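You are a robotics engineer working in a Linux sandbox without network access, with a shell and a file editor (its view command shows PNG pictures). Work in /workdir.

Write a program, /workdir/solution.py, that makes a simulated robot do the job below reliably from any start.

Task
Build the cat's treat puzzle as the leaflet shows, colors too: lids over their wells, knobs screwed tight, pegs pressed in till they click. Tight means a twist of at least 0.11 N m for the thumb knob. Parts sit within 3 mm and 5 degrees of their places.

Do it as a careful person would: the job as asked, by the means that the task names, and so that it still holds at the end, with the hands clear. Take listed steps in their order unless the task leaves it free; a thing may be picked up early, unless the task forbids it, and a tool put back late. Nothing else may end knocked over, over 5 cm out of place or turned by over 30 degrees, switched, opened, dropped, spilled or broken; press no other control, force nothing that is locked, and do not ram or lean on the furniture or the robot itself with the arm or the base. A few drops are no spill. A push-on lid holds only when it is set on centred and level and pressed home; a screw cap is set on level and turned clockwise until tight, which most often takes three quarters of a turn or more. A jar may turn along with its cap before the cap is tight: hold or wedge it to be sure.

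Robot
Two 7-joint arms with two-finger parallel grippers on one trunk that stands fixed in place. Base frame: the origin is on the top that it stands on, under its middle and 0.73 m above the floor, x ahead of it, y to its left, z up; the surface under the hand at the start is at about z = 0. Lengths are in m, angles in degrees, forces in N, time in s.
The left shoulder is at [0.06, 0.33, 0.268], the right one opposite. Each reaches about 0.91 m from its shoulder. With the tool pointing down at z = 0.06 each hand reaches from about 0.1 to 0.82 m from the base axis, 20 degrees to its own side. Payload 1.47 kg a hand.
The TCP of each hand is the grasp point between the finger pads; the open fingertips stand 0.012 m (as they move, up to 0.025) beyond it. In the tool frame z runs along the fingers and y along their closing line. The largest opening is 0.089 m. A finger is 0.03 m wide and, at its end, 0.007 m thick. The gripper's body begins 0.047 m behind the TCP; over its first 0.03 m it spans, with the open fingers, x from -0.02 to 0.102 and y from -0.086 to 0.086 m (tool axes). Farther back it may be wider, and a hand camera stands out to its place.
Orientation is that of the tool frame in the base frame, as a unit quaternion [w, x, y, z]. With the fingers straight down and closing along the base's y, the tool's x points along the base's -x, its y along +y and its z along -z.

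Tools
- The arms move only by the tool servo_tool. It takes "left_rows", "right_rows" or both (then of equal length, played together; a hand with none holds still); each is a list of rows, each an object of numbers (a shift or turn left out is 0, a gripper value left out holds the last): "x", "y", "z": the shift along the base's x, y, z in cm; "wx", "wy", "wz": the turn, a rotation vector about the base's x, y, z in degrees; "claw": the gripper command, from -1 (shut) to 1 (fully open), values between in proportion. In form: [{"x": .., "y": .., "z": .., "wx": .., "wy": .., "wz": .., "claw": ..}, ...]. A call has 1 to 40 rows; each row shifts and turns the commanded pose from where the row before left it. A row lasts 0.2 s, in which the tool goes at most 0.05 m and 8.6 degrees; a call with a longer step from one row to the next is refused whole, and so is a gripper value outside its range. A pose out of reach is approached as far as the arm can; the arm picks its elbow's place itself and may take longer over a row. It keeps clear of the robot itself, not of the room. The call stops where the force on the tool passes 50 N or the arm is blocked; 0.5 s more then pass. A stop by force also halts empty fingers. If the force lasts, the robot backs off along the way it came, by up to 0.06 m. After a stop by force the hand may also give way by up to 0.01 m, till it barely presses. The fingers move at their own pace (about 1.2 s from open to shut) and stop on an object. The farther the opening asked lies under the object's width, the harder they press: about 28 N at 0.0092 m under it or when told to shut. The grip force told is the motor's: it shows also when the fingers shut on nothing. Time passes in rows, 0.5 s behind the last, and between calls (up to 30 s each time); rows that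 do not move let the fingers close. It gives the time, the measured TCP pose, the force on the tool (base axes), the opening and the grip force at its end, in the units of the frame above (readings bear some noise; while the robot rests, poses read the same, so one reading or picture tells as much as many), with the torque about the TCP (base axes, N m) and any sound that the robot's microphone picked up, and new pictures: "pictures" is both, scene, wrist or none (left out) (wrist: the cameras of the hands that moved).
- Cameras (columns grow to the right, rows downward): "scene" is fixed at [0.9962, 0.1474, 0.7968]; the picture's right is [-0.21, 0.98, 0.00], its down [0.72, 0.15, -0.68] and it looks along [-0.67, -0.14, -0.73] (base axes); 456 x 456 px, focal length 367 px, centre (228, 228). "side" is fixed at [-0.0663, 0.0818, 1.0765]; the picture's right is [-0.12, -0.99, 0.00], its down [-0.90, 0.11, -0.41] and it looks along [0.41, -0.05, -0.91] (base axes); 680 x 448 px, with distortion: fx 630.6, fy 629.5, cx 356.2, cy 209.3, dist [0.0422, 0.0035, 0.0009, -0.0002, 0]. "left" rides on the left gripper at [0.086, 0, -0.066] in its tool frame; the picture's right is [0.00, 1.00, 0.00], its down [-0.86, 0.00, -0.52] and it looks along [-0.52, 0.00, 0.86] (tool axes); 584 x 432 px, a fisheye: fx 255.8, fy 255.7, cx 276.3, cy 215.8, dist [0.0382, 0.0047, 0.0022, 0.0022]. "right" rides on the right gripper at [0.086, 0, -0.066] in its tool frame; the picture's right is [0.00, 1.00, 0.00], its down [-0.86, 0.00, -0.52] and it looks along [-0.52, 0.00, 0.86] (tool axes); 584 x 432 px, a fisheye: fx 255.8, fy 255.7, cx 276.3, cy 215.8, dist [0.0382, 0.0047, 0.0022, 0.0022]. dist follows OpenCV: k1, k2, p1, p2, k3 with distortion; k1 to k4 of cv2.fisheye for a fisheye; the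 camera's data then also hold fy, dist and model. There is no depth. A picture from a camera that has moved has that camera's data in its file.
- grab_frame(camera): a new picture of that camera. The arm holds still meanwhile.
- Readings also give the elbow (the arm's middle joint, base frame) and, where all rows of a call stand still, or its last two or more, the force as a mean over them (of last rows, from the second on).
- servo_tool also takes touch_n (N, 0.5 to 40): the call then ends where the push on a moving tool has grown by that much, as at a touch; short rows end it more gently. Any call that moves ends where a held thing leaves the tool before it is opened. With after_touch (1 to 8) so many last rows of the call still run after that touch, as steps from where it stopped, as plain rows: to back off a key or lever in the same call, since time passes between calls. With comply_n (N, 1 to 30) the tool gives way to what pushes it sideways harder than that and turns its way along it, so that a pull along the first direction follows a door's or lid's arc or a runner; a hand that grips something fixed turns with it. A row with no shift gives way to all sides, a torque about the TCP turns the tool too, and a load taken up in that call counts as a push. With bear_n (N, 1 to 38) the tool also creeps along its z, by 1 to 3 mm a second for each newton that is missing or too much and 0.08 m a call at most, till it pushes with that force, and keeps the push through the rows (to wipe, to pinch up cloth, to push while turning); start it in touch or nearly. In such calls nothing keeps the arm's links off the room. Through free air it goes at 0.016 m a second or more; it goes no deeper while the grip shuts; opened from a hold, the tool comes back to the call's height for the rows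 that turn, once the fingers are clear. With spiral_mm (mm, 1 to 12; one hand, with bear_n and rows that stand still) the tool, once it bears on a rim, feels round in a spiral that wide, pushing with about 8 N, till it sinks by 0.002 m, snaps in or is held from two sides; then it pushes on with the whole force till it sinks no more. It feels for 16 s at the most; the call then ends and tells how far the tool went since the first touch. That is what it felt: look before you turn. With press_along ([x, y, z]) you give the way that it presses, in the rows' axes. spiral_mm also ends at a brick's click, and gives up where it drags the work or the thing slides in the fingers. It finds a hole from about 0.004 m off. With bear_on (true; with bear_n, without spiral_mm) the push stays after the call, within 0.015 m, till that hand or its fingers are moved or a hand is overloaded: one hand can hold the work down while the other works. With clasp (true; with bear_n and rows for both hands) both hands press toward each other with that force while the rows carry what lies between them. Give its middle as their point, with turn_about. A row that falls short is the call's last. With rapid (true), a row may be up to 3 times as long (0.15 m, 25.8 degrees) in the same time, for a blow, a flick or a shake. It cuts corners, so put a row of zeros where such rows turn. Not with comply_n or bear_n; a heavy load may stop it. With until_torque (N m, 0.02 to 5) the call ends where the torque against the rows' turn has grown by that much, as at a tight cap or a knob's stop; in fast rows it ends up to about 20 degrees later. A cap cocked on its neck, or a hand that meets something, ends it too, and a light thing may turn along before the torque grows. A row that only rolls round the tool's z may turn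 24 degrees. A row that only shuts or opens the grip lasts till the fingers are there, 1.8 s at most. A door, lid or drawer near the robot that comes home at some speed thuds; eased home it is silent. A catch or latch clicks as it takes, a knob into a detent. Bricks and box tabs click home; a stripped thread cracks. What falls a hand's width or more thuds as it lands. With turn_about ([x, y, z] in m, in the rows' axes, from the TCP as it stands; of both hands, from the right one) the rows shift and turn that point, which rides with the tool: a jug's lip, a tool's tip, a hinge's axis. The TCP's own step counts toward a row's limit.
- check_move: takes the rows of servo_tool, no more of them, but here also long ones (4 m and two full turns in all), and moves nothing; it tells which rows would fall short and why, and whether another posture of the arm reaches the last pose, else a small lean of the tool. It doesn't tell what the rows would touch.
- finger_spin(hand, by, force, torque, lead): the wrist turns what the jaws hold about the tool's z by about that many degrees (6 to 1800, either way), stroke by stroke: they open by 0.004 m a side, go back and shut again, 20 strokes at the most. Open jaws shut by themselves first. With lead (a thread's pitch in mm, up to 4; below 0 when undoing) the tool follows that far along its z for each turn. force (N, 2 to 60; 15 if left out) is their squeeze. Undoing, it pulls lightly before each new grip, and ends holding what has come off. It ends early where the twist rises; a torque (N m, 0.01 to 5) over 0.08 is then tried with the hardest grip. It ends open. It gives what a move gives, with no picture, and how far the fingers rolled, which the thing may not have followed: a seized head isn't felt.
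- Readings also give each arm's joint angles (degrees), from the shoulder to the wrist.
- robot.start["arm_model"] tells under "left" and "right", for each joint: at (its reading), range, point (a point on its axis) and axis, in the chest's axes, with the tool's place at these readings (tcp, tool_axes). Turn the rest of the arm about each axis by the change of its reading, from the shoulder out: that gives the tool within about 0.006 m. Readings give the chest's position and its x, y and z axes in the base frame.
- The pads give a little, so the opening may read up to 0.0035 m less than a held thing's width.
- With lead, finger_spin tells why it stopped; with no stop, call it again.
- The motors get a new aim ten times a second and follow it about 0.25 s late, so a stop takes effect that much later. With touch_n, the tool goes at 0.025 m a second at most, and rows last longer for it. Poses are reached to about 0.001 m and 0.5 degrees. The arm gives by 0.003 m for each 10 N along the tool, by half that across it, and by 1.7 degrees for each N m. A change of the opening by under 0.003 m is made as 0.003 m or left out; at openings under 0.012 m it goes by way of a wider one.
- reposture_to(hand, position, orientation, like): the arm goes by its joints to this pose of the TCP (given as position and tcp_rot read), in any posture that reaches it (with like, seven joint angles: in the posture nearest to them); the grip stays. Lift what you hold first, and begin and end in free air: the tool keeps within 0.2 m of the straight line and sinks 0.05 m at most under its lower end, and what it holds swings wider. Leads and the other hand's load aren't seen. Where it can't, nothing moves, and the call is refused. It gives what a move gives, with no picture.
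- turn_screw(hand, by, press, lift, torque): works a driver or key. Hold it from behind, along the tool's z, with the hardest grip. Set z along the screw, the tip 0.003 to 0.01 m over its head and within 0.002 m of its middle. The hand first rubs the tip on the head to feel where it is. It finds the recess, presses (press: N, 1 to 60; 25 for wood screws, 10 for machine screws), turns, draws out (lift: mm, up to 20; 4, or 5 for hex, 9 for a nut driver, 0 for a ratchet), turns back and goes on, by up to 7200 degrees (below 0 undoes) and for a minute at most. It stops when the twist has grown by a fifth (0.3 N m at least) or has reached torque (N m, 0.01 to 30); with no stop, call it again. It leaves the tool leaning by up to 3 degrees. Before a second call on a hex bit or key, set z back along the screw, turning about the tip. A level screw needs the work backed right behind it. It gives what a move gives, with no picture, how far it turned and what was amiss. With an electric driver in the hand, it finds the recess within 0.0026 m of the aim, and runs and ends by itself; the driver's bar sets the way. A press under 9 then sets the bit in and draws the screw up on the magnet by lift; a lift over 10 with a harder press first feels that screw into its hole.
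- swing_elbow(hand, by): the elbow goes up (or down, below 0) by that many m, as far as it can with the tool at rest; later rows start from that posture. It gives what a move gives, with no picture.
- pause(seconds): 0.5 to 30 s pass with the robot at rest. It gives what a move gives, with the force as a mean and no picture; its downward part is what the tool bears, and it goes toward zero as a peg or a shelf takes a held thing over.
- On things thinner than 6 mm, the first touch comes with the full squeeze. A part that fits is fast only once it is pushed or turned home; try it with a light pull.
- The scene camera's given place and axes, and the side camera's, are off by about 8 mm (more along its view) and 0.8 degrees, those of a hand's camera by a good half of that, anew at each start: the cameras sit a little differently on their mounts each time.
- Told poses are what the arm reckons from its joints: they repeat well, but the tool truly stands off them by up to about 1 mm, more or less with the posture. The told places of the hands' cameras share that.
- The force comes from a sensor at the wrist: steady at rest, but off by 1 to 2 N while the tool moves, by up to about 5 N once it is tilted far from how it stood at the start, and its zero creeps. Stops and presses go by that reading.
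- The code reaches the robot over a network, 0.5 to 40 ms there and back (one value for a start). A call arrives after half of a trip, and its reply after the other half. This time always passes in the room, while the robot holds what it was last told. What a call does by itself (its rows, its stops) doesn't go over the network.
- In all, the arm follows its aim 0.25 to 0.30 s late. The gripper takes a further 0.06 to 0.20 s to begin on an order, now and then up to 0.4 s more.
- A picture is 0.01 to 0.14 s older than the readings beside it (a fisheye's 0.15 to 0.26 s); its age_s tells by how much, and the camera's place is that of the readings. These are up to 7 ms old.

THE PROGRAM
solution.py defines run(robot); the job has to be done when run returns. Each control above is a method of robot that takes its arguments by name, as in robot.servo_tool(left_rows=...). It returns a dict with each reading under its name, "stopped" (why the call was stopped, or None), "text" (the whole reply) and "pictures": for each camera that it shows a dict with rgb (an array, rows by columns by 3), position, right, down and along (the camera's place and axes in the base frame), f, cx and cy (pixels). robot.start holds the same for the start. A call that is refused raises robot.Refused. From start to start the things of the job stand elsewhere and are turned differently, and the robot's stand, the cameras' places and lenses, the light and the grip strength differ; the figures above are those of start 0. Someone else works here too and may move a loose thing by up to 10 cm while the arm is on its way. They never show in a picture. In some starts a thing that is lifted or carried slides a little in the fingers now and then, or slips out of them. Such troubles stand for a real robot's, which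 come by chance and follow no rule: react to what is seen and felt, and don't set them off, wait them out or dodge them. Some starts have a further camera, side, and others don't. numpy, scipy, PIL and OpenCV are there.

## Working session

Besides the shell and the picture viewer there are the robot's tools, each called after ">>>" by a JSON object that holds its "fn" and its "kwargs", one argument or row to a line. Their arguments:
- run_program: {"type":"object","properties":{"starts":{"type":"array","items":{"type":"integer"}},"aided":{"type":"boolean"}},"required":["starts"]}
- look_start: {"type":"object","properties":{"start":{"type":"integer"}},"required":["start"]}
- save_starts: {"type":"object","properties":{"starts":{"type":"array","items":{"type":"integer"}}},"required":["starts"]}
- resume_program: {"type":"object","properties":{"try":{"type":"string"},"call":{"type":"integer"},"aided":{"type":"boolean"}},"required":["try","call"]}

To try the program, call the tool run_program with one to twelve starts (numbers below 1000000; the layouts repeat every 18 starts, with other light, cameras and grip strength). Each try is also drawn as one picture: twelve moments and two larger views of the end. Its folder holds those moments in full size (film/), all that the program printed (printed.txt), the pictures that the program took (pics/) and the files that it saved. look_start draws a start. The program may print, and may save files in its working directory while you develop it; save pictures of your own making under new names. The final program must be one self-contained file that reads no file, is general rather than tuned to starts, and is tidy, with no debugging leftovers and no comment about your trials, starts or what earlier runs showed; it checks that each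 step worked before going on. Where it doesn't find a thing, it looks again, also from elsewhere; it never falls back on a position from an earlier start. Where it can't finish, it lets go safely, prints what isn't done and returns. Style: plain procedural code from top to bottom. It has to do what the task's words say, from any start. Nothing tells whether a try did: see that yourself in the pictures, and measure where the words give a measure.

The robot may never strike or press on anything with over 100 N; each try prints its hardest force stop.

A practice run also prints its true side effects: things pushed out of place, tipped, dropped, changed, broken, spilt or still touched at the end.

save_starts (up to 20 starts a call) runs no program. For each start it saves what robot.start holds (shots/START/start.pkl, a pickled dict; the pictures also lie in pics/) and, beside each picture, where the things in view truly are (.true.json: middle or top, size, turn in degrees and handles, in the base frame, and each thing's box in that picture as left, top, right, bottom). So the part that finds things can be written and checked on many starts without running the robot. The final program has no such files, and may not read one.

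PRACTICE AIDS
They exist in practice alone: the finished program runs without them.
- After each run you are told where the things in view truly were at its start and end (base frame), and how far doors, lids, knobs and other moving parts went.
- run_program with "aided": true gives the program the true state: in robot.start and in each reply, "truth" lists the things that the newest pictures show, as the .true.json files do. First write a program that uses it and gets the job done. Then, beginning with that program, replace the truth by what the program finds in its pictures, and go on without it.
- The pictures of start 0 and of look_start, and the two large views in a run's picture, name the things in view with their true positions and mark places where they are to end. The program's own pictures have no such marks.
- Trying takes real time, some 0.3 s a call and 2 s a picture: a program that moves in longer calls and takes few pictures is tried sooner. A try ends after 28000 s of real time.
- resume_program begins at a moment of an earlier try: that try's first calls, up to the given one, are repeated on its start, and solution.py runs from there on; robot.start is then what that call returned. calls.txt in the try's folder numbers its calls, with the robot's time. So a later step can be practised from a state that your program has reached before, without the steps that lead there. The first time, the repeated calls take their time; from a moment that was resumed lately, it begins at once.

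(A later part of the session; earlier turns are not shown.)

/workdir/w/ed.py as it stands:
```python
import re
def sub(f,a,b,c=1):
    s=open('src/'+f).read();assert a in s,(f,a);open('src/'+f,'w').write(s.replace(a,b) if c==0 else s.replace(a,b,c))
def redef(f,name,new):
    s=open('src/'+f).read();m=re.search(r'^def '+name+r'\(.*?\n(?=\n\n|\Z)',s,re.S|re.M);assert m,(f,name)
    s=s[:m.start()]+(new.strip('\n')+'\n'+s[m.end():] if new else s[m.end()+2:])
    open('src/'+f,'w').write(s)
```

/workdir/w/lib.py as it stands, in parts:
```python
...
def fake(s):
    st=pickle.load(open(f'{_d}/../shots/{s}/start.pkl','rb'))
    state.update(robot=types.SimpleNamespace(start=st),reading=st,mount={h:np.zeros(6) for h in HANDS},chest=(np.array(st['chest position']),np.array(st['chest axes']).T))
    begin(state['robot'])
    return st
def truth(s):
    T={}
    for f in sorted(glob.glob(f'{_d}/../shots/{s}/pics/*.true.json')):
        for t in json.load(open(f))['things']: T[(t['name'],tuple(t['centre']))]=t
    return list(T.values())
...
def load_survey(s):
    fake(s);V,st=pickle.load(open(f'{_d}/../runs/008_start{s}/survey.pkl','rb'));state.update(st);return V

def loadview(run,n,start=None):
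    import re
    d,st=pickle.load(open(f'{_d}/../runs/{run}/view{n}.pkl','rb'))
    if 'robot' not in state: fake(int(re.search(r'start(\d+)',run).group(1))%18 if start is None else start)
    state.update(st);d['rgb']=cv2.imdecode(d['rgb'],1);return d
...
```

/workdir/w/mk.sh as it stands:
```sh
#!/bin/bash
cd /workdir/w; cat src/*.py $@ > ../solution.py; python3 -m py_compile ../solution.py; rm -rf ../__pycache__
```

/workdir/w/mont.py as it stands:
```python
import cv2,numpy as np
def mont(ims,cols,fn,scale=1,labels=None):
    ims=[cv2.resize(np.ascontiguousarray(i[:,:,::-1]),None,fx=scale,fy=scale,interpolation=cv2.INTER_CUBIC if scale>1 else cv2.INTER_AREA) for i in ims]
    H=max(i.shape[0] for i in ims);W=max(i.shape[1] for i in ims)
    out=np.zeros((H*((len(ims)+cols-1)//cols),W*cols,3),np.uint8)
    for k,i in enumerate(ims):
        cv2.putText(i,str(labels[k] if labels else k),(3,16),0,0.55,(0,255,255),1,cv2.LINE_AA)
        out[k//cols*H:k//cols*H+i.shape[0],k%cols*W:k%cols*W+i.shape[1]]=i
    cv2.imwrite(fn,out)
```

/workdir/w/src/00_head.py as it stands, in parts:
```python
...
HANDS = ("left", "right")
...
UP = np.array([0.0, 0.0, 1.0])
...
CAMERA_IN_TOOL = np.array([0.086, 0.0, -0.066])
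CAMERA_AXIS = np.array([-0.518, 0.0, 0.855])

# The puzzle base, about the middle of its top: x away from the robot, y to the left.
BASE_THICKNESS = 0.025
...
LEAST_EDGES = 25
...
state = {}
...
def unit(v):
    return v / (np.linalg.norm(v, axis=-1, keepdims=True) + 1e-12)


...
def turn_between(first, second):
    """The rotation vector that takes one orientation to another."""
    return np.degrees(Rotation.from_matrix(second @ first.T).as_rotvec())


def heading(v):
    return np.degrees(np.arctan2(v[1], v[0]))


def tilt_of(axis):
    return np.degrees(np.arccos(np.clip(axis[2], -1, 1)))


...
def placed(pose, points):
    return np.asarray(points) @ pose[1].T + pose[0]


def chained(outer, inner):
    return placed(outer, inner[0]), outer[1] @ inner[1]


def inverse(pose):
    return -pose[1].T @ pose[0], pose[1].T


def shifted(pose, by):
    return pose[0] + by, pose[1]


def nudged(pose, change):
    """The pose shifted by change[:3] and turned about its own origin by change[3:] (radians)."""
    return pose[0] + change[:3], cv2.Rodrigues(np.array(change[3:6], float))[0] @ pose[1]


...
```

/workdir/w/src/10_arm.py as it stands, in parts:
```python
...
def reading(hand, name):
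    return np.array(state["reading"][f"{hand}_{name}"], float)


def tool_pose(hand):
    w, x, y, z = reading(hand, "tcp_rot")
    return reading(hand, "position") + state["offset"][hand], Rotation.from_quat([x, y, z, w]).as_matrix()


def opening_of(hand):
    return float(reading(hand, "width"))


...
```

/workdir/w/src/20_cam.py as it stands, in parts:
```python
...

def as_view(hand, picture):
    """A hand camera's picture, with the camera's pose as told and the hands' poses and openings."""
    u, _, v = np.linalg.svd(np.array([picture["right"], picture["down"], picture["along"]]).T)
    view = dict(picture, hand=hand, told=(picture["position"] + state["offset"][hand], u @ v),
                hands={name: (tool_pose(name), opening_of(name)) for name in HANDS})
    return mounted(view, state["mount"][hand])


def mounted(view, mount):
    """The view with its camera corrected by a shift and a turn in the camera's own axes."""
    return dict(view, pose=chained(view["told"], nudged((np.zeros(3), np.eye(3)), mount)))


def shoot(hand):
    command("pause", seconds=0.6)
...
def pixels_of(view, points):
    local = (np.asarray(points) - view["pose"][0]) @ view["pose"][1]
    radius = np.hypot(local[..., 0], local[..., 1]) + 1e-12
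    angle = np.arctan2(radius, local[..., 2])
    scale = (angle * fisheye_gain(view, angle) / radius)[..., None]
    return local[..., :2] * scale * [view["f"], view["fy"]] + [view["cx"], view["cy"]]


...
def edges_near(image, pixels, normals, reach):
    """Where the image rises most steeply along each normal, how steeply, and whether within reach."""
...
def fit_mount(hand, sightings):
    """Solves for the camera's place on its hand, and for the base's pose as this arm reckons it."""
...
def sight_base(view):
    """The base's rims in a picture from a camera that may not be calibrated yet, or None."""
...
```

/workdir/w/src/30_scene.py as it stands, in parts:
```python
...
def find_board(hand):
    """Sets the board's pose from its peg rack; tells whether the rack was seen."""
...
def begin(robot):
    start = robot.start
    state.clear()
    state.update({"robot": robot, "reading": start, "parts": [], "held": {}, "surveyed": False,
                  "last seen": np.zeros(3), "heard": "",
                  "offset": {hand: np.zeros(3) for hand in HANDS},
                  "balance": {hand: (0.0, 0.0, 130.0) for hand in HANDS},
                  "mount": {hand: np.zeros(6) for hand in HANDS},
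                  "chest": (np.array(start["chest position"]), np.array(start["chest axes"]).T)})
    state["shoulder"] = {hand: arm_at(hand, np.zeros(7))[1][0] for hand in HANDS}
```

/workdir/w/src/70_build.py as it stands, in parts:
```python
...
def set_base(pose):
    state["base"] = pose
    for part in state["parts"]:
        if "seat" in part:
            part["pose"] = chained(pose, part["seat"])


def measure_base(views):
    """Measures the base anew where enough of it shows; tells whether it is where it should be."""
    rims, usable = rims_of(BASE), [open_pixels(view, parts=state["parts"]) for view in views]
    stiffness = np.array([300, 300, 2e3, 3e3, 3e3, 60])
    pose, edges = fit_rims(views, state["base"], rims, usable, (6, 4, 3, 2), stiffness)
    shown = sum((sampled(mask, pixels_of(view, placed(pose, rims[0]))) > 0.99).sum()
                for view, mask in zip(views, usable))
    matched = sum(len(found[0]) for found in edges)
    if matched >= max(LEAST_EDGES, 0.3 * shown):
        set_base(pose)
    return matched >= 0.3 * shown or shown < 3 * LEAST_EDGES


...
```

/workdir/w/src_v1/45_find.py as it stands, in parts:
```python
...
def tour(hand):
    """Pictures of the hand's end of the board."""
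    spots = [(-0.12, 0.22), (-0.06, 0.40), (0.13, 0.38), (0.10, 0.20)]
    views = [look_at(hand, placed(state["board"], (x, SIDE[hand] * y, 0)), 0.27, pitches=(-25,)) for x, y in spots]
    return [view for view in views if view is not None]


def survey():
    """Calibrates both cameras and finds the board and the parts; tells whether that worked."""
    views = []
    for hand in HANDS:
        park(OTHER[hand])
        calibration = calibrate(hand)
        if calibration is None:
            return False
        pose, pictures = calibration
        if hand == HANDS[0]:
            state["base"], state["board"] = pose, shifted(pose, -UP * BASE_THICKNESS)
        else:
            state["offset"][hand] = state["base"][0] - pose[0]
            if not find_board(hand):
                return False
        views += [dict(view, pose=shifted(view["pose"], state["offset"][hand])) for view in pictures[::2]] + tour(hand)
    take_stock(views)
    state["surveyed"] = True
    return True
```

```bash
cd /workdir/w; cat > t28.py <<'E'
# collect base sightings + mean picture per start/hand
from lib import *
from PIL import Image
R_CAM=np.array([[0,1,0],[-CAMERA_AXIS[2],0,CAMERA_AXIS[0]],CAMERA_AXIS]).T
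out={}
for run,s in [(f'008_start{s}',s) for s in (1,2,3,4,6,12,17)]+[('009_start0',0)]:
    if s: load_survey(s)
    else: loadview(run,19)
    for h in HANDS:
        fs=sorted(glob.glob(f'../runs/{run}/pics/*_{h}.json'))[1:10]
        V=[]
        for f in fs:
            p=json.load(open(f));p={k:np.array(x) if isinstance(x,list) else x for k,x in p.items()};p['rgb']=np.array(Image.open(f[:-4]+'png').convert('RGB'))
            state['offset'][h]=np.zeros(3);v=as_view(h,p)
            u,_,w=np.linalg.svd(R_CAM);tool=chained(v['told'],inverse((CAMERA_IN_TOOL,u@w)));v['hands'][h]=(tool,0.0888);V.append(v)
        S=[]
        for v in V[:5]:
            r=sight_base(v)
            if r: S.append(({k:x for k,x in v.items() if k!='rgb'},r[1]))
        out[s,h]=dict(S=S,mean=np.mean([v['rgb'].astype(np.float32) for v in V[:5]],0),mx=np.max([v['rgb'] for v in V[:5]],0),base=state['base'],mount=state['mount'][h].copy())
        print(s,h,len(S),[len(e[0]) for _,e in S],flush=True)
pickle.dump(out,open('cal_all.pkl','wb'))
st=fake(0)
for h in HANDS:
    v=as_view(h,st['pictures'][h]);print(chained(inverse(v['hands'][h][0]),v['told']))
E
time python3 t28.py
```

```text
1 left 5 [306, 346, 294, 338, 353]
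1 right 5 [307, 366, 311, 348, 374]
2 left 5 [294, 328, 285, 341, 353]
2 right 5 [305, 361, 292, 345, 374]
3 left 5 [298, 371, 300, 337, 366]
3 right 5 [306, 365, 308, 348, 379]
4 left 5 [302, 374, 297, 340, 372]
4 right 5 [308, 327, 352, 357, 373]
6 left 5 [315, 379, 319, 347, 378]
6 right 5 [307, 369, 312, 349, 373]
12 left 5 [310, 380, 318, 348, 377]
12 right 5 [309, 369, 322, 349, 382]
17 left 5 [302, 367, 281, 339, 375]
17 right 5 [305, 359, 284, 337, 360]
0 left 5 [307, 375, 304, 344, 375]
0 right 5 [305, 361, 299, 347, 372]
(array([ 0.0878,  0.0006, -0.0663]), array([[ 0.0006, -0.8554, -0.518 ],
       [ 1.    , -0.0001,  0.0013],
       [-0.0011, -0.518 ,  0.8554]]))
(array([ 0.0864, -0.0011, -0.0667]), array([[-0.0002, -0.8556, -0.5176],
       [ 1.    , -0.0007,  0.0007],
       [-0.0009, -0.5176,  0.8556]]))
real	0m15.366s
user	0m14.867s
sys	0m0.346s
```

```bash
cd /workdir/w; cat > t29.py <<'E'
from lib import *
for n in list(range(0,20,2))+list(range(20,110,6)):
    v=loadview('009_start0',n);h=v['hand']
    r=chained(inverse(v['hands'][h][0]),v['told']);print(n,h,(r[0]*1000).round(2),turn_between(np.array([[0,1,0],[-CAMERA_AXIS[2],0,CAMERA_AXIS[0]],CAMERA_AXIS]).T,r[1]).round(2))
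for s in range(18):
  st=fake(s)
  print(s,[(chained(inverse(as_view(h,st['pictures'][h])['hands'][h][0]),as_view(h,st['pictures'][h])['told'])[0]*1000).round(1) for h in HANDS])
E
python3 t29.py
```

```text
0 left [ 87.5    0.49 -65.61] [-0.05  0.04 -0.08]
2 left [ 85.79   1.31 -66.7 ] [0.06 0.05 0.08]
4 left [ 85.47   1.17 -65.79] [0.11 0.07 0.03]
6 left [ 86.39   0.92 -66.37] [-0.02  0.07 -0.04]
8 left [ 87.05   1.11 -65.92] [-0.04  0.01  0.01]
10 right [ 85.63  -0.5  -66.16] [-0.07  0.01 -0.01]
12 right [ 86.57   1.45 -67.03] [0.06 0.12 0.05]
14 right [ 85.32   0.02 -67.2 ] [-0.04  0.16 -0.08]
16 right [ 85.88  -0.75 -66.85] [-0.02  0.07 -0.04]
18 right [ 86.03  -0.99 -66.89] [-0.08 -0.05 -0.  ]
20 right [ 85.62   0.68 -66.88] [-0.02  0.09 -0.01]
26 right [ 87.6    0.25 -66.7 ] [0.15 0.01 0.08]
32 right [ 86.5    1.27 -66.75] [0.02 0.15 0.01]
38 right [ 85.78   0.88 -66.5 ] [ 0.06  0.17 -0.07]
44 left [ 87.34   1.43 -65.86] [-0.06 -0.04  0.04]
50 left [ 86.72   1.74 -66.35] [0.04 0.02 0.01]
56 left [ 85.87   1.16 -65.95] [ 0.02  0.06 -0.02]
62 right [ 86.37   1.09 -66.92] [ 0.01  0.19 -0.  ]
68 right [ 84.98   0.09 -66.31] [-0.13  0.14  0.03]
74 left [ 87.02  -1.12 -67.26] [-0.08  0.13  0.06]
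80 left [ 87.07  -1.64 -66.67] [-0.02  0.08 -0.05]
86 right [ 86.99  -0.23 -67.3 ] [-0.01 -0.01 -0.01]
92 left [ 87.06  -1.38 -66.26] [-0.08  0.16 -0.07]
98 left [ 87.27  -1.22 -66.1 ] [-0.05  0.21  0.04]
104 left [ 87.34  -0.94 -66.19] [-0.08  0.1   0.  ]
0 [array([ 87.8,   0.6, -66.3]), array([ 86.4,  -1.1, -66.7])]
1 [array([ 87.3,   1.9, -66.2]), array([ 87.3,  -1.4, -67. ])]
2 [array([ 85.3,   1.4, -65.9]), array([ 88. ,  -0.2, -66.7])]
3 [array([ 86. ,  -1.4, -66.1]), array([ 85.8,   1.1, -66.7])]
4 [array([ 88.1,   0.1, -66.3]), array([ 85.7,  -1. , -66.8])]
5 [array([ 87.6,  -0.4, -66.2]), array([ 85.4,  -0.3, -66.6])]
6 [array([ 87.4,   1.1, -66.3]), array([ 86.8,  -1.5, -66.7])]
7 [array([ 84.7,   0.4, -66.3]), array([ 87.8,   0.9, -66.7])]
8 [array([ 87.3,  -1.3, -66.4]), array([ 84.9,   0.3, -66.7])]
9 [array([ 84.9,   0.6, -66.3]), array([ 87.6,   0.6, -66.8])]
10 [array([ 85.9,  -2. , -65.9]), array([ 85.5,   1.5, -66.9])]
11 [array([ 85.9,  -1.4, -65.9]), array([ 85.6,   0.7, -66.4])]
12 [array([ 85.7,   1.5, -66.1]), array([ 88. ,  -0.2, -66.9])]
13 [array([ 84.9,   0.9, -62. ]), array([ 86.3,  -1.4, -66.9])]
14 [array([ 86.6,   1.4, -66.5]), array([ 87.2,  -1. , -66.6])]
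15 [array([ 84.7,   1.1, -66.1]), array([ 88.1,   0.2, -66.7])]
16 [array([ 84.1,   0.4, -66.3]), array([ 87.7,   0.9, -67. ])]
17 [array([ 84.5,   0.3, -66.1]), array([ 87.7,   0.7, -66.9])]
```

```bash
cd /workdir/w; cat > t29.py <<'E'
from lib import *
RC=np.array([[0,1,0],[-CAMERA_AXIS[2],0,CAMERA_AXIS[0]],CAMERA_AXIS]).T
for H in HANDS:
  for n in list(range(0,20,1))+list(range(20,112,3)):
    v=loadview('009_start0',n);h=v['hand']
    if h!=H: continue
    t=v['hands'][h][0]
    print(n,h,t[0],round(heading(-t[1][:,0])),round(180-tilt_of(t[1][:,2])),((v['told'][0]-placed(t,CAMERA_IN_TOOL))*1000).round(2),turn_between(t[1]@RC,v['told'][1]).round(2))
E
python3 t29.py
```

```text
0 left [0.3771 0.046  0.1965] 0 22 [-1.54  0.49  0.19] [0.08 0.04 0.06]
1 left [ 0.2993 -0.0325  0.1729] 50 18 [-1.47  0.45  0.01] [0.08 0.03 0.  ]
2 left [0.3588 0.0719 0.155 ] 100 25 [-1.37  0.25  0.56] [-0.04 -0.09 -0.05]
3 left [0.3763 0.0437 0.187 ] 170 12 [-0.89  0.62  0.4 ] [ 0.02 -0.12 -0.03]
4 left [ 0.4031 -0.0608  0.1753] 110 20 [-1.3   0.14 -0.02] [-0.03 -0.11 -0.07]
5 left [0.2539 0.2889 0.1809] 60 25 [-1.1   0.49  0.8 ] [-0.06  0.09  0.04]
6 left [0.3147 0.4695 0.1818] 60 25 [-0.9   0.29  0.5 ] [-0.04  0.07  0.03]
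7 left [0.4943 0.452  0.1811] 89 25 [-1.49  0.63  0.58] [-0.08 -0.05  0.05]
8 left [0.482  0.2615 0.1816] 30 25 [-1.41  0.46  0.37] [ 0.03  0.02 -0.03]
44 left [0.2263 0.2682 0.1018] 30 20 [-1.85  0.59  0.33] [ 0.06 -0.01 -0.06]
47 left [0.303  0.2692 0.1153] 126 2 [-1.17  0.31  0.16] [ 0.04 -0.08  0.01]
50 left [0.2047 0.0953 0.1061] 60 0 [-1.87  0.25  0.36] [-0.04 -0.02 -0.01]
53 left [0.3016 0.0703 0.1242] 47 1 [-1.62 -0.    0.44] [-0.   -0.03 -0.02]
56 left [0.2809 0.3295 0.1076] 90 15 [-1.16  0.13 -0.01] [-0.06 -0.02  0.01]
59 left [0.3031 0.3492 0.1181] 146 1 [-1.16  0.28  0.22] [ 0.09 -0.15 -0.04]
65 left [ 0.3778 -0.1826  0.1442] -90 45 [-1.5   1.14 -0.31] [ 0.11 -0.04  0.08]
74 left [ 0.3579 -0.1882  0.1445] -70 45 [-1.59  1.15  0.19] [ 0.16 -0.05  0.01]
80 left [ 0.3755 -0.1839  0.1535] -90 42 [-1.67  1.21 -0.26] [0.08 0.02 0.05]
83 left [0.4344 0.0052 0.1501] 137 1 [-1.02  0.34  0.38] [-0.01 -0.17  0.02]
89 left [ 0.3662 -0.0717  0.122 ] 31 2 [-1.52  0.49  0.61] [0.01 0.03 0.08]
92 left [0.4731 0.3512 0.1599] -90 1 [-1.39  1.04  0.27] [ 0.16 -0.08  0.07]
95 left [0.4894 0.2897 0.1647] -150 0 [-0.76  0.88  0.1 ] [ 0.1  -0.1  -0.02]
98 left [0.4297 0.0839 0.1357] -84 1 [-1.34  1.15  0.07] [ 0.22 -0.03 -0.03]
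101 left [0.43   0.0809 0.1378] 90 1 [-1.37  0.52  0.12] [-0.05 -0.01  0.03]
104 left [0.3813 0.2808 0.1555] -84 0 [-1.08  1.23  0.19] [ 0.11 -0.07 -0.  ]
107 left [0.4304 0.0829 0.1352] -93 0 [-1.09  1.11  0.37] [ 0.06 -0.01  0.04]
110 left [0.324  0.4472 0.1381] -176 1 [-0.81  0.63  0.16] [ 0.06 -0.1  -0.  ]
9 right [0.3767 0.0516 0.1966] 0 22 [-0.46 -1.06  1.  ] [0.07 0.03 0.03]
10 right [0.2981 0.1296 0.1734] -50 18 [-0.19 -0.55  0.27] [ 0.05 -0.04  0.03]
11 right [0.3599 0.025  0.155 ] -100 25 [ 0.32 -0.8   0.86] [ 0.18 -0.02  0.05]
12 right [0.376  0.0529 0.1871] -170 12 [ 0.59 -1.38  1.12] [ 0.09 -0.1  -0.04]
13 right [0.4029 0.1591 0.1753] -110 20 [ 0.39 -0.88  0.56] [ 0.17 -0.03 -0.07]
14 right [ 0.4792 -0.2393  0.1885] -90 20 [ 0.01 -1.05  0.9 ] [ 0.16 -0.07  0.06]
15 right [ 0.258  -0.1782  0.1811] -30 25 [ 0.02 -0.97  0.99] [0.13 0.08 0.03]
16 right [ 0.3161 -0.3586  0.1812] -30 25 [ 0.03 -0.88  0.72] [0.06 0.04 0.03]
17 right [ 0.4889 -0.35    0.1812] -90 25 [ 0.08 -0.81  0.97] [ 0.09 -0.11  0.  ]
18 right [ 0.4776 -0.1594  0.1808] -30 25 [-0.19 -1.03  0.82] [ 0.04 -0.08 -0.03]
19 right [ 0.5675 -0.0404  0.1459] -30 0 [-0.09 -0.89  0.62] [ 0.08 -0.03  0.01]
20 right [ 0.3573 -0.3526  0.0817] -120 0 [ 0.4  -0.67  0.89] [ 0.07 -0.06  0.01]
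23 right [0.3663 0.1373 0.119 ] -91 0 [ 0.09 -0.61  0.61] [ 0.14 -0.13 -0.06]
26 right [0.3655 0.0403 0.0977] 90 0 [-0.24 -1.6   0.7 ] [-0.01 -0.15 -0.08]
29 right [ 0.2189 -0.1301  0.0985] 140 1 [ 0.33 -1.9   0.41] [ 0.01 -0.01 -0.08]
32 right [ 0.227  -0.2444  0.0881] -180 15 [ 0.68 -1.27  0.59] [ 0.02 -0.15 -0.02]
35 right [ 0.2784 -0.2383  0.1003] -138 15 [ 0.55 -1.    0.42] [ 0.1  -0.06  0.02]
38 right [ 0.2725 -0.2405  0.0882] -150 15 [ 0.37 -0.8   0.54] [ 0.15 -0.11  0.05]
41 right [ 0.284  -0.2523  0.0991] 161 19 [ 0.42 -1.29  0.57] [ 0.06 -0.15  0.04]
62 right [ 0.4546 -0.3455  0.0978] -180 15 [ 0.6  -1.09  0.79] [ 0.01 -0.19 -0.  ]
68 right [ 0.3382 -0.1911  0.0983] -90 15 [ 0.09 -0.9   0.57] [ 0.14 -0.13  0.01]
71 right [ 0.3899 -0.1769  0.0957] 142 1 [ 0.53 -1.2   0.32] [ 0.06 -0.04  0.01]
77 right [ 0.3601 -0.2184  0.102 ] -60 15 [ 0.2  -0.77  0.55] [ 0.07 -0.03 -0.05]
86 right [ 0.3781 -0.2641  0.0873] 90 45 [ 0.23 -1.62  0.21] [0.01 0.   0.02]
```

```bash
cd /workdir/w; cat > t30.py <<'E'
from lib import *
RC=np.array([[0,1,0],[-CAMERA_AXIS[2],0,CAMERA_AXIS[0]],CAMERA_AXIS]).T
u,_,w=np.linalg.svd(RC);RC=u@w
for H,ns in(('left',range(5)),('right',range(9,14))):
    V=[loadview('009_start0',n) for n in ns];loadview('009_start0',19)
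    S=[(v,sight_base(mounted(v,state['mount'][H]))[1]) for v in V]
    for mode in('told','tool'):
        S2=[(dict(v,told=chained(v['hands'][H][0],(CAMERA_IN_TOOL,RC))) if mode=='tool' else v,e) for v,e in S]
        pose,err=fit_mount(H,S2);print(H,mode,round(err,3),(state['mount'][H]*1000).round(1),pose[0],turn_between(np.eye(3),pose[1]).round(2))
print([t for t in truth(0) if 'base' in t['name']])
D=pickle.load(open('data0.pkl','rb'));print(type(D),len(D),[ (d[0],d[1]) for d in D][:60])
E
python3 t30.py; cat dev_collect.py | head -40
```

```text
left told 0.126 [-2.  -2.1  4.7 -5.   8.   3.5] [0.3642 0.0512 0.034 ] [ 0.01 -0.07  0.04]
left tool 0.159 [-1.5 -2.7  4.5 -4.5  6.7  5.1] [0.3652 0.0503 0.0337] [-0.02 -0.04 -0.05]
right told 0.13 [-1.2  0.2 -0.6 -2.5  5.5  7.2] [0.3654 0.0488 0.0341] [ 0.03 -0.06 -0.17]
right tool 0.133 [-1.   0.  -0.8 -0.3  5.3  6.8] [0.3652 0.0497 0.0334] [ 0.01 -0.03 -0.16]
[{'name': 'puzzle base', 'centre': [0.365, 0.05, 0.033], 'size': [0.3, 0.2, 0.049], 'yaw': -90.0, 'tilt': 0, 'foot_top_z': [0.009, 0.058], 'box': [261, 174, 441, 299]}]
import pickle,time
KINDS={'x':{'solids':[]}}
def run(robot):
    begin(robot)
    T={}
    for t in robot.start['truth']: T[(t['name'],tuple(t['centre']))]=t
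    for t in T.values():
        if t['name'] in('puzzle base','treat puzzle leaflet','blue project board'): continue
        KINDS[t['name']]={'solids':[((0,0,0),(.03,.03,t['foot_top_z'][1]-t['centre'][2]),True)]}
        state['parts'].append({'kind':t['name'],'pose':(np.array(t['centre']),np.eye(3)),'truth':t})
    print(find_base([as_view(h,robot.start['pictures'][h]) for h in HANDS]))
    D=[];cal={}
    for h in HANDS:
        park(OTHER[h]);t=time.time()
        cal[h]=calibrate(h);print(h,state['mount'][h].round(4),state['base'][0].round(4),turn_between(np.eye(3),state['base'][1]).round(2),len(cal[h]),time.time()-t)
        if h=='right': cal['rack']=find_board(h);print('board',state['board'][0].round(4),turn_between(np.eye(3),state['board'][1]).round(2))
        for part in sorted(state['parts'],key=lambda p:p['pose'][0][1]*SIDE[h]):
            c=part['pose'][0]
            if ('left' if part['kind'] in('treat cup','forked post','tipping drum') else 'right')!=h: continue
            V=[];d=0.16 if c[2]<0.04 else 0.2
            ps=viewpoints(h,c,d,[part]) or viewpoints(h,c,d+.06,[part]) or viewpoints(h,c,d+.12,[part],(-30,0,30))
            for p in ps:
                if V and np.linalg.norm(placed(p,CAMERA_IN_TOOL)-V[0]['pose'][0])<0.08: continue
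                ok=travel(h,p)
                if not ok: print('short',part['kind'],c,state['reading']['stopped'],reading(h,'joint angles'),easy_joints(h,p).round())
                V.append(shoot(h))
                if len(V)==2: break
            if len(V)<2: print('no view',part['kind'],c)
            D.append((part['truth'],V))
    pickle.dump((D,cal,{k:state[k] for k in('base','board','mount','base for')}),open('data.pkl','wb'))Traceback (most recent call last):
  File "/workdir/w/t30.py", line 11, in <module>
    D=pickle.load(open('data0.pkl','rb'));print(type(D),len(D),[ (d[0],d[1]) for d in D][:60])
                                                                  ~^^^
KeyError: 0
```

```bash
cd /workdir/w; cat > t31.py <<'E'
from lib import *
C=pickle.load(open('cal_all.pkl','rb'))
for s in (1,2,3,4,6,12,17):
    V=load_survey(s);T=[t for t in truth(s) if 'base' in t['name']][0];tb=np.array([*T['centre'][:2],0.034])
    for h in HANDS:
        W=[v for v in V if v['hand']==h]
        d=np.array([v['told'][0]-placed(v['hands'][h][0],CAMERA_IN_TOOL) for v in W])*1000
        state['base']=C[s,h]['base'];pose,err=fit_mount(h,C[s,h]['S'])
        print(s,h,'cam-tool',d.mean(0).round(1),'sd',d.std(0).round(1),'base err told',((pose[0]-tb)*1000).round(1),'-> tool',((pose[0]-tb)*1000-d.mean(0)).round(1),round(err,3),T['centre'])
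E
python3 t31.py
```

```text
1 left cam-tool [-1.1  1.5  0.3] sd [0.2 0.1 0.2] base err told [-0.5  2.3  0.5] -> tool [0.6 0.8 0.2] 0.268 [0.315, 0.0, 0.033]
1 right cam-tool [-0.8 -1.3  1. ] sd [0.3 0.2 0.1] base err told [-1.  -1.5  0.8] -> tool [-0.2 -0.2 -0.2] 0.17 [0.315, 0.0, 0.033]
2 left cam-tool [0.9 1.3 0.3] sd [0.2 0.1 0.1] base err told [0.7 1.8 0.4] -> tool [-0.2  0.5  0.2] 0.229 [0.365, 0.05, 0.033]
2 right cam-tool [-1.7  0.1  0.8] sd [0.3 0.2 0.2] base err told [-1.4 -0.1  0.6] -> tool [ 0.3 -0.3 -0.2] 0.229 [0.365, 0.05, 0.033]
3 left cam-tool [ 0.3 -1.7  0.3] sd [0.3 0.2 0.2] base err told [ 0.5 -1.5 -0.2] -> tool [ 0.1  0.2 -0.5] 0.164 [0.365, 0.05, 0.033]
3 right cam-tool [0.7 1.5 0.8] sd [0.3 0.2 0.2] base err told [0.2 0.7 0.7] -> tool [-0.5 -0.7 -0.2] 0.16 [0.365, 0.05, 0.033]
4 left cam-tool [-1.8 -0.1  0.3] sd [0.2 0.2 0.2] base err told [-2.   0.7 -0.2] -> tool [-0.2  0.8 -0.5] 0.136 [0.365, 0.05, 0.033]
4 right cam-tool [ 0.8 -1.3  0.8] sd [0.2 0.3 0.2] base err told [ 0.9 -1.2  0.6] -> tool [ 0.2  0.1 -0.1] 0.121 [0.365, 0.05, 0.033]
6 left cam-tool [-1.1  1.   0.4] sd [0.4 0.2 0.1] base err told [-0.8  1.   0.1] -> tool [ 0.2  0.1 -0.3] 0.163 [0.365, 0.05, 0.033]
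6 right cam-tool [-0.4 -1.1  0.8] sd [0.2 0.1 0.1] base err told [ 1.8 -1.3  0.3] -> tool [ 2.1 -0.2 -0.6] 0.148 [0.365, 0.05, 0.033]
12 left cam-tool [1.1 1.1 0.4] sd [0.3 0.2 0.1] base err told [1.4 1.3 0. ] -> tool [ 0.3  0.2 -0.4] 0.158 [0.365, 0.05, 0.033]
12 right cam-tool [-1.6  0.1  0.9] sd [0.3 0.2 0.2] base err told [-1.3  0.   0.3] -> tool [ 0.3 -0.  -0.6] 0.12 [0.365, 0.05, 0.033]
17 left cam-tool [1.6 0.4 0.3] sd [0.1 0.2 0.2] base err told [0.6 0.8 0.3] -> tool [-0.9  0.4 -0. ] 0.178 [0.365, 0.0, 0.033]
17 right cam-tool [-1.4  1.   0.9] sd [0.2 0.2 0.1] base err told [-1.7  0.4  0.3] -> tool [-0.3 -0.7 -0.6] 0.225 [0.365, 0.0, 0.033]
```

```bash
cd /workdir/w; cat > t32.py <<'E'
from lib import *
C=pickle.load(open('cal_all.pkl','rb'));fake(0)
def finger(p):
    zA,xB,yC,zD=p;P=[];D=[];G=[]
    for s in(1,-1):
        for x in np.linspace(-.009,.009,8): P.append((x,s*.0444,zA));D.append((0,0,1));G.append(0)
        for z in np.linspace(-.024,.004,10): P.append((xB,s*.0444,z));D.append((-1,0,0));G.append(1)
        for z in np.linspace(-.002,.008,5): P.append((.015,s*yC,z));D.append((0,s,0));G.append(2)
        for y in np.linspace(.0475,.0495,3): P.append((.015,s*y,zD));D.append((0,0,1));G.append(3)
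    return np.array(P),np.array(D,float),np.array(G)
T={0:(1,0,0),1:(0,0,1),2:(0,0,1),3:(0,1,0)}
p0=np.array([.009,-.014,.051,.010])
E={}
for (s,h),c in C.items():
    state['base']=c['base'];fit_mount(h,c['S']);v=mounted(c['S'][0][0],state['mount'][h]);tool=v['hands'][h][0]
    P,D,G=finger(p0);uv=pixels_of(v,placed(tool,P));t=unit(pixels_of(v,placed(tool,P+1e-4*np.array([T[g] for g in G])))-uv);n=t[:,::-1]*[1,-1]
    n*=np.sign(((pixels_of(v,placed(tool,P+1e-4*D))-uv)*n).sum(1))[:,None]
    f,sl,ok=edges_near(cv2.GaussianBlur(c['mean'].mean(2),(0,0),.7),uv,n,6)
    e=((f-uv)*n).sum(1);side=np.sign(P[:,1])
    print(s,h[0],(state['mount'][h]*1000).round(1),np.array([[np.median(e[(G==g)&(side==k)]) for k in(1,-1)] for g in range(4)]).round(1).tolist())
    E[s,h]=(f,n,ok)
pickle.dump(E,open('fing.pkl','wb'))
E
python3 t32.py
```

```text
1 l [-2.3 -2.3  0.7 -3.5 -1.1 -5.7] [[1.2, 1.2], [0.3, 0.9], [1.4, 0.8], [-0.2, -0.6]]
1 r [ 4.6  1.5 10.3 -4.6  5.2  1.3] [[0.4, 3.0], [0.1, 2.3], [1.9, 0.2], [-1.3, -0.3]]
2 l [ 4.8  2.6  2.8 -1.3  3.6 -4.3] [[1.0, 1.7], [0.7, 1.6], [0.9, 0.1], [-1.1, -1.2]]
2 r [-1.5  2.   0.7 -4.6 -1.9  9.2] [[1.0, 2.4], [0.3, 1.3], [2.0, 1.0], [-0.3, 0.5]]
3 l [ -5.1  -1.5 -10.1  -9.5  -6.7   2.5] [[1.6, 1.8], [0.8, 0.8], [1.1, 0.5], [-0.3, 0.2]]
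3 r [-1.6  0.7  5.7  5.5  2.9  2.2] [[1.5, 1.9], [1.2, 0.9], [1.2, 1.2], [-1.1, -0.1]]
4 l [-0.6 -1.1 -2.3 -3.2  0.8 -5.6] [[1.2, 1.5], [0.9, 1.0], [1.2, 0.9], [-0.6, -0.6]]
4 r [-3.3 -0.7 11.7 -2.4  7.1  0.9] [[2.4, 2.3], [0.4, 1.6], [1.9, 1.1], [1.0, 0.1]]
6 l [-2.8 -0.1 10.6  1.4 -0.5  8. ] [[1.3, 2.7], [0.5, 1.6], [1.9, 0.3], [-0.9, -0.1]]
6 r [ 4.1 -0.1  5.7 -0.3 -1.7 -5.3] [[2.0, 3.9], [0.1, 2.0], [1.8, 0.3], [1.2, 1.5]]
12 l [-0.7 -3.9  7.  -1.6  0.3  0.6] [[2.0, 1.9], [1.0, 0.9], [1.1, 1.0], [-0.5, -0.3]]
12 r [ -1.5  -0.5  10.8  -2.8 -13.9  10.9] [[2.1, 3.6], [0.4, 1.6], [2.0, 0.7], [0.6, 1.5]]
17 l [-0.6  4.2  5.4  8.8  1.   0.8] [[0.9, 1.3], [0.8, 1.6], [1.4, 0.5], [-1.4, -1.6]]
17 r [ 4.5  2.3 -1.7 -1.4 -3.8  3. ] [[1.6, 1.9], [0.9, 0.6], [0.5, 0.9], [-0.2, -0.2]]
0 l [-2.  -2.1  4.7 -5.   8.1  3.4] [[1.9, 2.1], [0.7, 1.3], [1.6, 0.8], [0.2, 0.4]]
0 r [-1.1  0.2 -0.6 -2.6  5.4  7.4] [[1.4, 2.3], [0.5, 1.1], [1.6, 1.1], [0.1, 0.6]]
```

```bash
cd /workdir/w; cat > e1.py <<'E'
from ed import *
sub('00_head.py','''CAMERA_AXIS = np.array([-0.518, 0.0, 0.855])
''','''CAMERA_TURN = Rotation.from_euler("ZX", [90, -31.2], degrees=True).as_matrix()
CAMERA_AXIS = CAMERA_TURN[:, 2]
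''')
sub('10_arm.py','''reading(hand, "position") + state["offset"][hand]''','''reading(hand, "position")''')
redef('20_cam.py','as_view','''
def as_view(hand, picture):
    """A hand camera's picture, with the hands' poses and openings and the camera's pose that follows from them."""
    view = dict(picture, hand=hand, hands={name: (tool_pose(name), opening_of(name)) for name in HANDS})
    return mounted(view, state["mount"][hand])
''')
redef('20_cam.py','mounted','''
def mounted(view, mount):
    """The view with its camera off its nominal place by a shift and a turn in the camera's own axes."""
    nominal = chained(view["hands"][view["hand"]][0], (CAMERA_IN_TOOL, CAMERA_TURN))
    return dict(view, pose=chained(nominal, nudged((np.zeros(3), np.eye(3)), mount)))
''')
sub('30_scene.py','''                  "offset": {hand: np.zeros(3) for hand in HANDS},
''','')
sub('45_find.py','''        pose, pictures = calibration
        if hand == HANDS[0]:
            state["base"], state["board"] = pose, shifted(pose, -UP * BASE_THICKNESS)
        else:
            state["offset"][hand] = state["base"][0] - pose[0]
            if not find_board(hand):
                return False
        views += [dict(view, pose=shifted(view["pose"], state["offset"][hand])) for view in pictures[::2]] + tour(hand)
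''','''        state["base"], pictures = calibration
        state["board"] = shifted(state["base"], -UP * BASE_THICKNESS)
        if hand == "right" and not find_board(hand):
            return False
        views += pictures[::2] + tour(hand)
''')
sub('70_build.py','''    if matched >= max(LEAST_EDGES, 0.3 * shown):
        set_base(pose)
''','''    if matched >= max(LEAST_EDGES, 0.3 * shown) and np.linalg.norm(pose[0] - state["base"][0]) < 0.006:
        set_base(pose)
''')
E
python3 e1.py; sed -i 's/-state\[.offset.\]\[h\]//' lib.py; python3 - <<'E'
from lib import *
print(CAMERA_TURN)
E
```

```text
[[ 0.     -0.8554 -0.518 ]
 [ 1.      0.      0.    ]
 [-0.     -0.518   0.8554]]
```

```bash
cd /workdir/w; cat > e1.py <<'E'
from ed import *
sub('70_build.py','''    if matched >= max(LEAST_EDGES, 0.3 * shown) and np.linalg.norm(pose[0] - state["base"][0]) < 0.006:
        set_base(pose)
    return matched >= 0.3 * shown or shown < 3 * LEAST_EDGES
''','''    agreed = matched >= max(LEAST_EDGES, 0.3 * shown) and np.linalg.norm(pose[0] - state["base"][0]) < 0.006
    if agreed:
        set_base(pose)
    return agreed or shown < 3 * LEAST_EDGES
''')
E
python3 e1.py; grep -n offset\" src/*; ./mk.sh dev_log.py
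```

```text
(no output)
```

>>> {"fn": "run_program", "kwargs": {
  "starts": [0,1],
  "aided": true
}}

```text
start 0: the program ran to its end; ended at 1290 s after 584 calls; force stops 3, the hardest at 50 N; side effects: none; picture: runs/011_start0/film.png
truly, at the start (base frame, m): treat cup middle [0.206, 0.254, 0.028], turned 70.0 degrees; treat cup middle [0.206, 0.095, 0.028], turned -101.0 degrees; treat cup middle [0.253, 0.356, 0.028], turned 134.0 degrees; swivel lid middle [0.554, -0.324, 0.013], turned 61.0 degrees; swivel lid middle [0.361, -0.35, 0.015], turned 167.0 degrees; forked post middle [0.475, 0.35, 0.059], turned -90.0 degrees; forked post middle [0.475, 0.28, 0.059], turned -90.0 degrees; tipping drum middle [0.326, 0.447, 0.045], turned -176.0 degrees; tall peg middle [0.491, -0.097, 0.018], turned 125.0 degrees; short peg middle [0.339, -0.218, 0.018], turned 51.0 degrees; short peg middle [0.429, -0.347, 0.018], turned -114.0 degrees; tall peg middle [0.377, -0.247, 0.018], turned 86.0 degrees; thumb knob middle [0.22, -0.133, 0.019], turned 33.0 degrees; thumb knob middle [0.213, -0.246, 0.019], turned 65.0 degrees; puzzle base middle [0.365, 0.05, 0.033], turned -90.0 degrees; treat puzzle leaflet middle [0.657, 0.05, 0.133], turned -90.0 degrees
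truly, at the end (base frame, m): treat cup middle [0.303, 0.15, 0.039], turned 127.0 degrees; treat cup middle [0.302, 0.07, 0.039], turned -101.0 degrees; treat cup middle [0.303, -0.011, 0.039], turned 28.0 degrees; swivel lid middle [0.367, 0.051, 0.04], turned -90.0 degrees; swivel lid middle [0.367, 0.148, 0.04], turned -89.0 degrees; forked post middle [0.433, 0.083, 0.07], turned -90.0 degrees; forked post middle [0.432, 0.162, 0.07], turned -90.0 degrees; tipping drum middle [0.433, 0.121, 0.096], turned -90.0 degrees; tall peg middle [0.37, -0.071, 0.056], turned -152.0 degrees; short peg middle [0.405, -0.03, 0.047], turned -135.0 degrees; short peg middle [0.437, -0.07, 0.047], turned -158.0 degrees; tall peg middle [0.436, 0.01, 0.056], turned -106.0 degrees; thumb knob middle [0.366, 0.172, 0.057], turned -51.0 degrees; thumb knob middle [0.366, 0.075, 0.057], turned 135.0 degrees; red shorts middle [0.304, -0.529, 0.034], its own corners (two of the hem, then the upper outer ends) [[0.258, -0.519, 0.001], [0.267, -0.648, 0.001], [0.371, -0.647, 0.005], [0.397, -0.499, 0.002]], the middle of its top edge [0.324, -0.605, 0.001], 18% lying open; address label middle [0.24, 0.56, 0.077], turned -90.0 degrees

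start 1: the program ran to its end; ended at 1654 s after 795 calls; force stops 1, the hardest at 50 N; side effects: none; picture: runs/011_start1/film.png
truly, at the start (base frame, m): treat cup middle [0.142, 0.159, 0.028], turned 174.0 degrees; treat cup middle [0.198, 0.327, 0.028], turned 10.0 degrees; treat cup middle [0.171, 0.082, 0.028], turned -59.0 degrees; swivel lid middle [0.325, -0.229, 0.015], turned -90.0 degrees; swivel lid middle [0.366, -0.413, 0.013], turned -96.0 degrees; forked post middle [0.425, 0.3, 0.059], turned -90.0 degrees; forked post middle [0.425, 0.23, 0.059], turned -90.0 degrees; tipping drum middle [0.346, 0.368, 0.045], turned -21.0 degrees; tall peg middle [0.405, -0.177, 0.018], turned 117.0 degrees; short peg middle [0.55, -0.325, 0.009], turned -155.0 degrees; short peg middle [0.283, -0.304, 0.018], turned 155.0 degrees; tall peg middle [0.371, -0.33, 0.018], turned 124.0 degrees; thumb knob middle [0.263, -0.24, 0.019], turned -49.0 degrees; thumb knob middle [0.22, -0.394, 0.019], turned 23.0 degrees; puzzle base middle [0.315, 0.0, 0.033], turned -90.0 degrees; treat puzzle leaflet middle [0.607, 0.0, 0.133], turned -90.0 degrees
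truly, at the end (base frame, m): treat cup middle [0.247, 0.147, 0.039], turned 33.0 degrees; treat cup middle [0.244, 0.066, 0.039], turned -72.0 degrees; treat cup middle [0.238, -0.014, 0.047], turned -64.0 degrees; swivel lid middle [0.311, 0.142, 0.04], turned -91.0 degrees; swivel lid middle [0.307, 0.045, 0.04], turned -91.0 degrees; forked post middle [0.374, 0.073, 0.07], turned -92.0 degrees; forked post middle [0.376, 0.153, 0.07], turned -92.0 degrees; tipping drum middle [0.375, 0.113, 0.096], turned -92.0 degrees; tall peg middle [0.306, -0.076, 0.059], turned -144.0 degrees; short peg middle [0.342, -0.038, 0.047], turned -165.0 degrees; short peg middle [0.372, -0.079, 0.047], turned -105.0 degrees; tall peg middle [0.375, 0.001, 0.056], turned -72.0 degrees; thumb knob middle [0.311, 0.166, 0.057], turned 55.0 degrees; thumb knob middle [0.307, 0.069, 0.057], turned 22.0 degrees; address label middle [0.19, 0.51, 0.077], turned -90.0 degrees; label feeder middle [0.216, 0.51, 0.04], turned -90.0 degrees
Not done: tall peg
```

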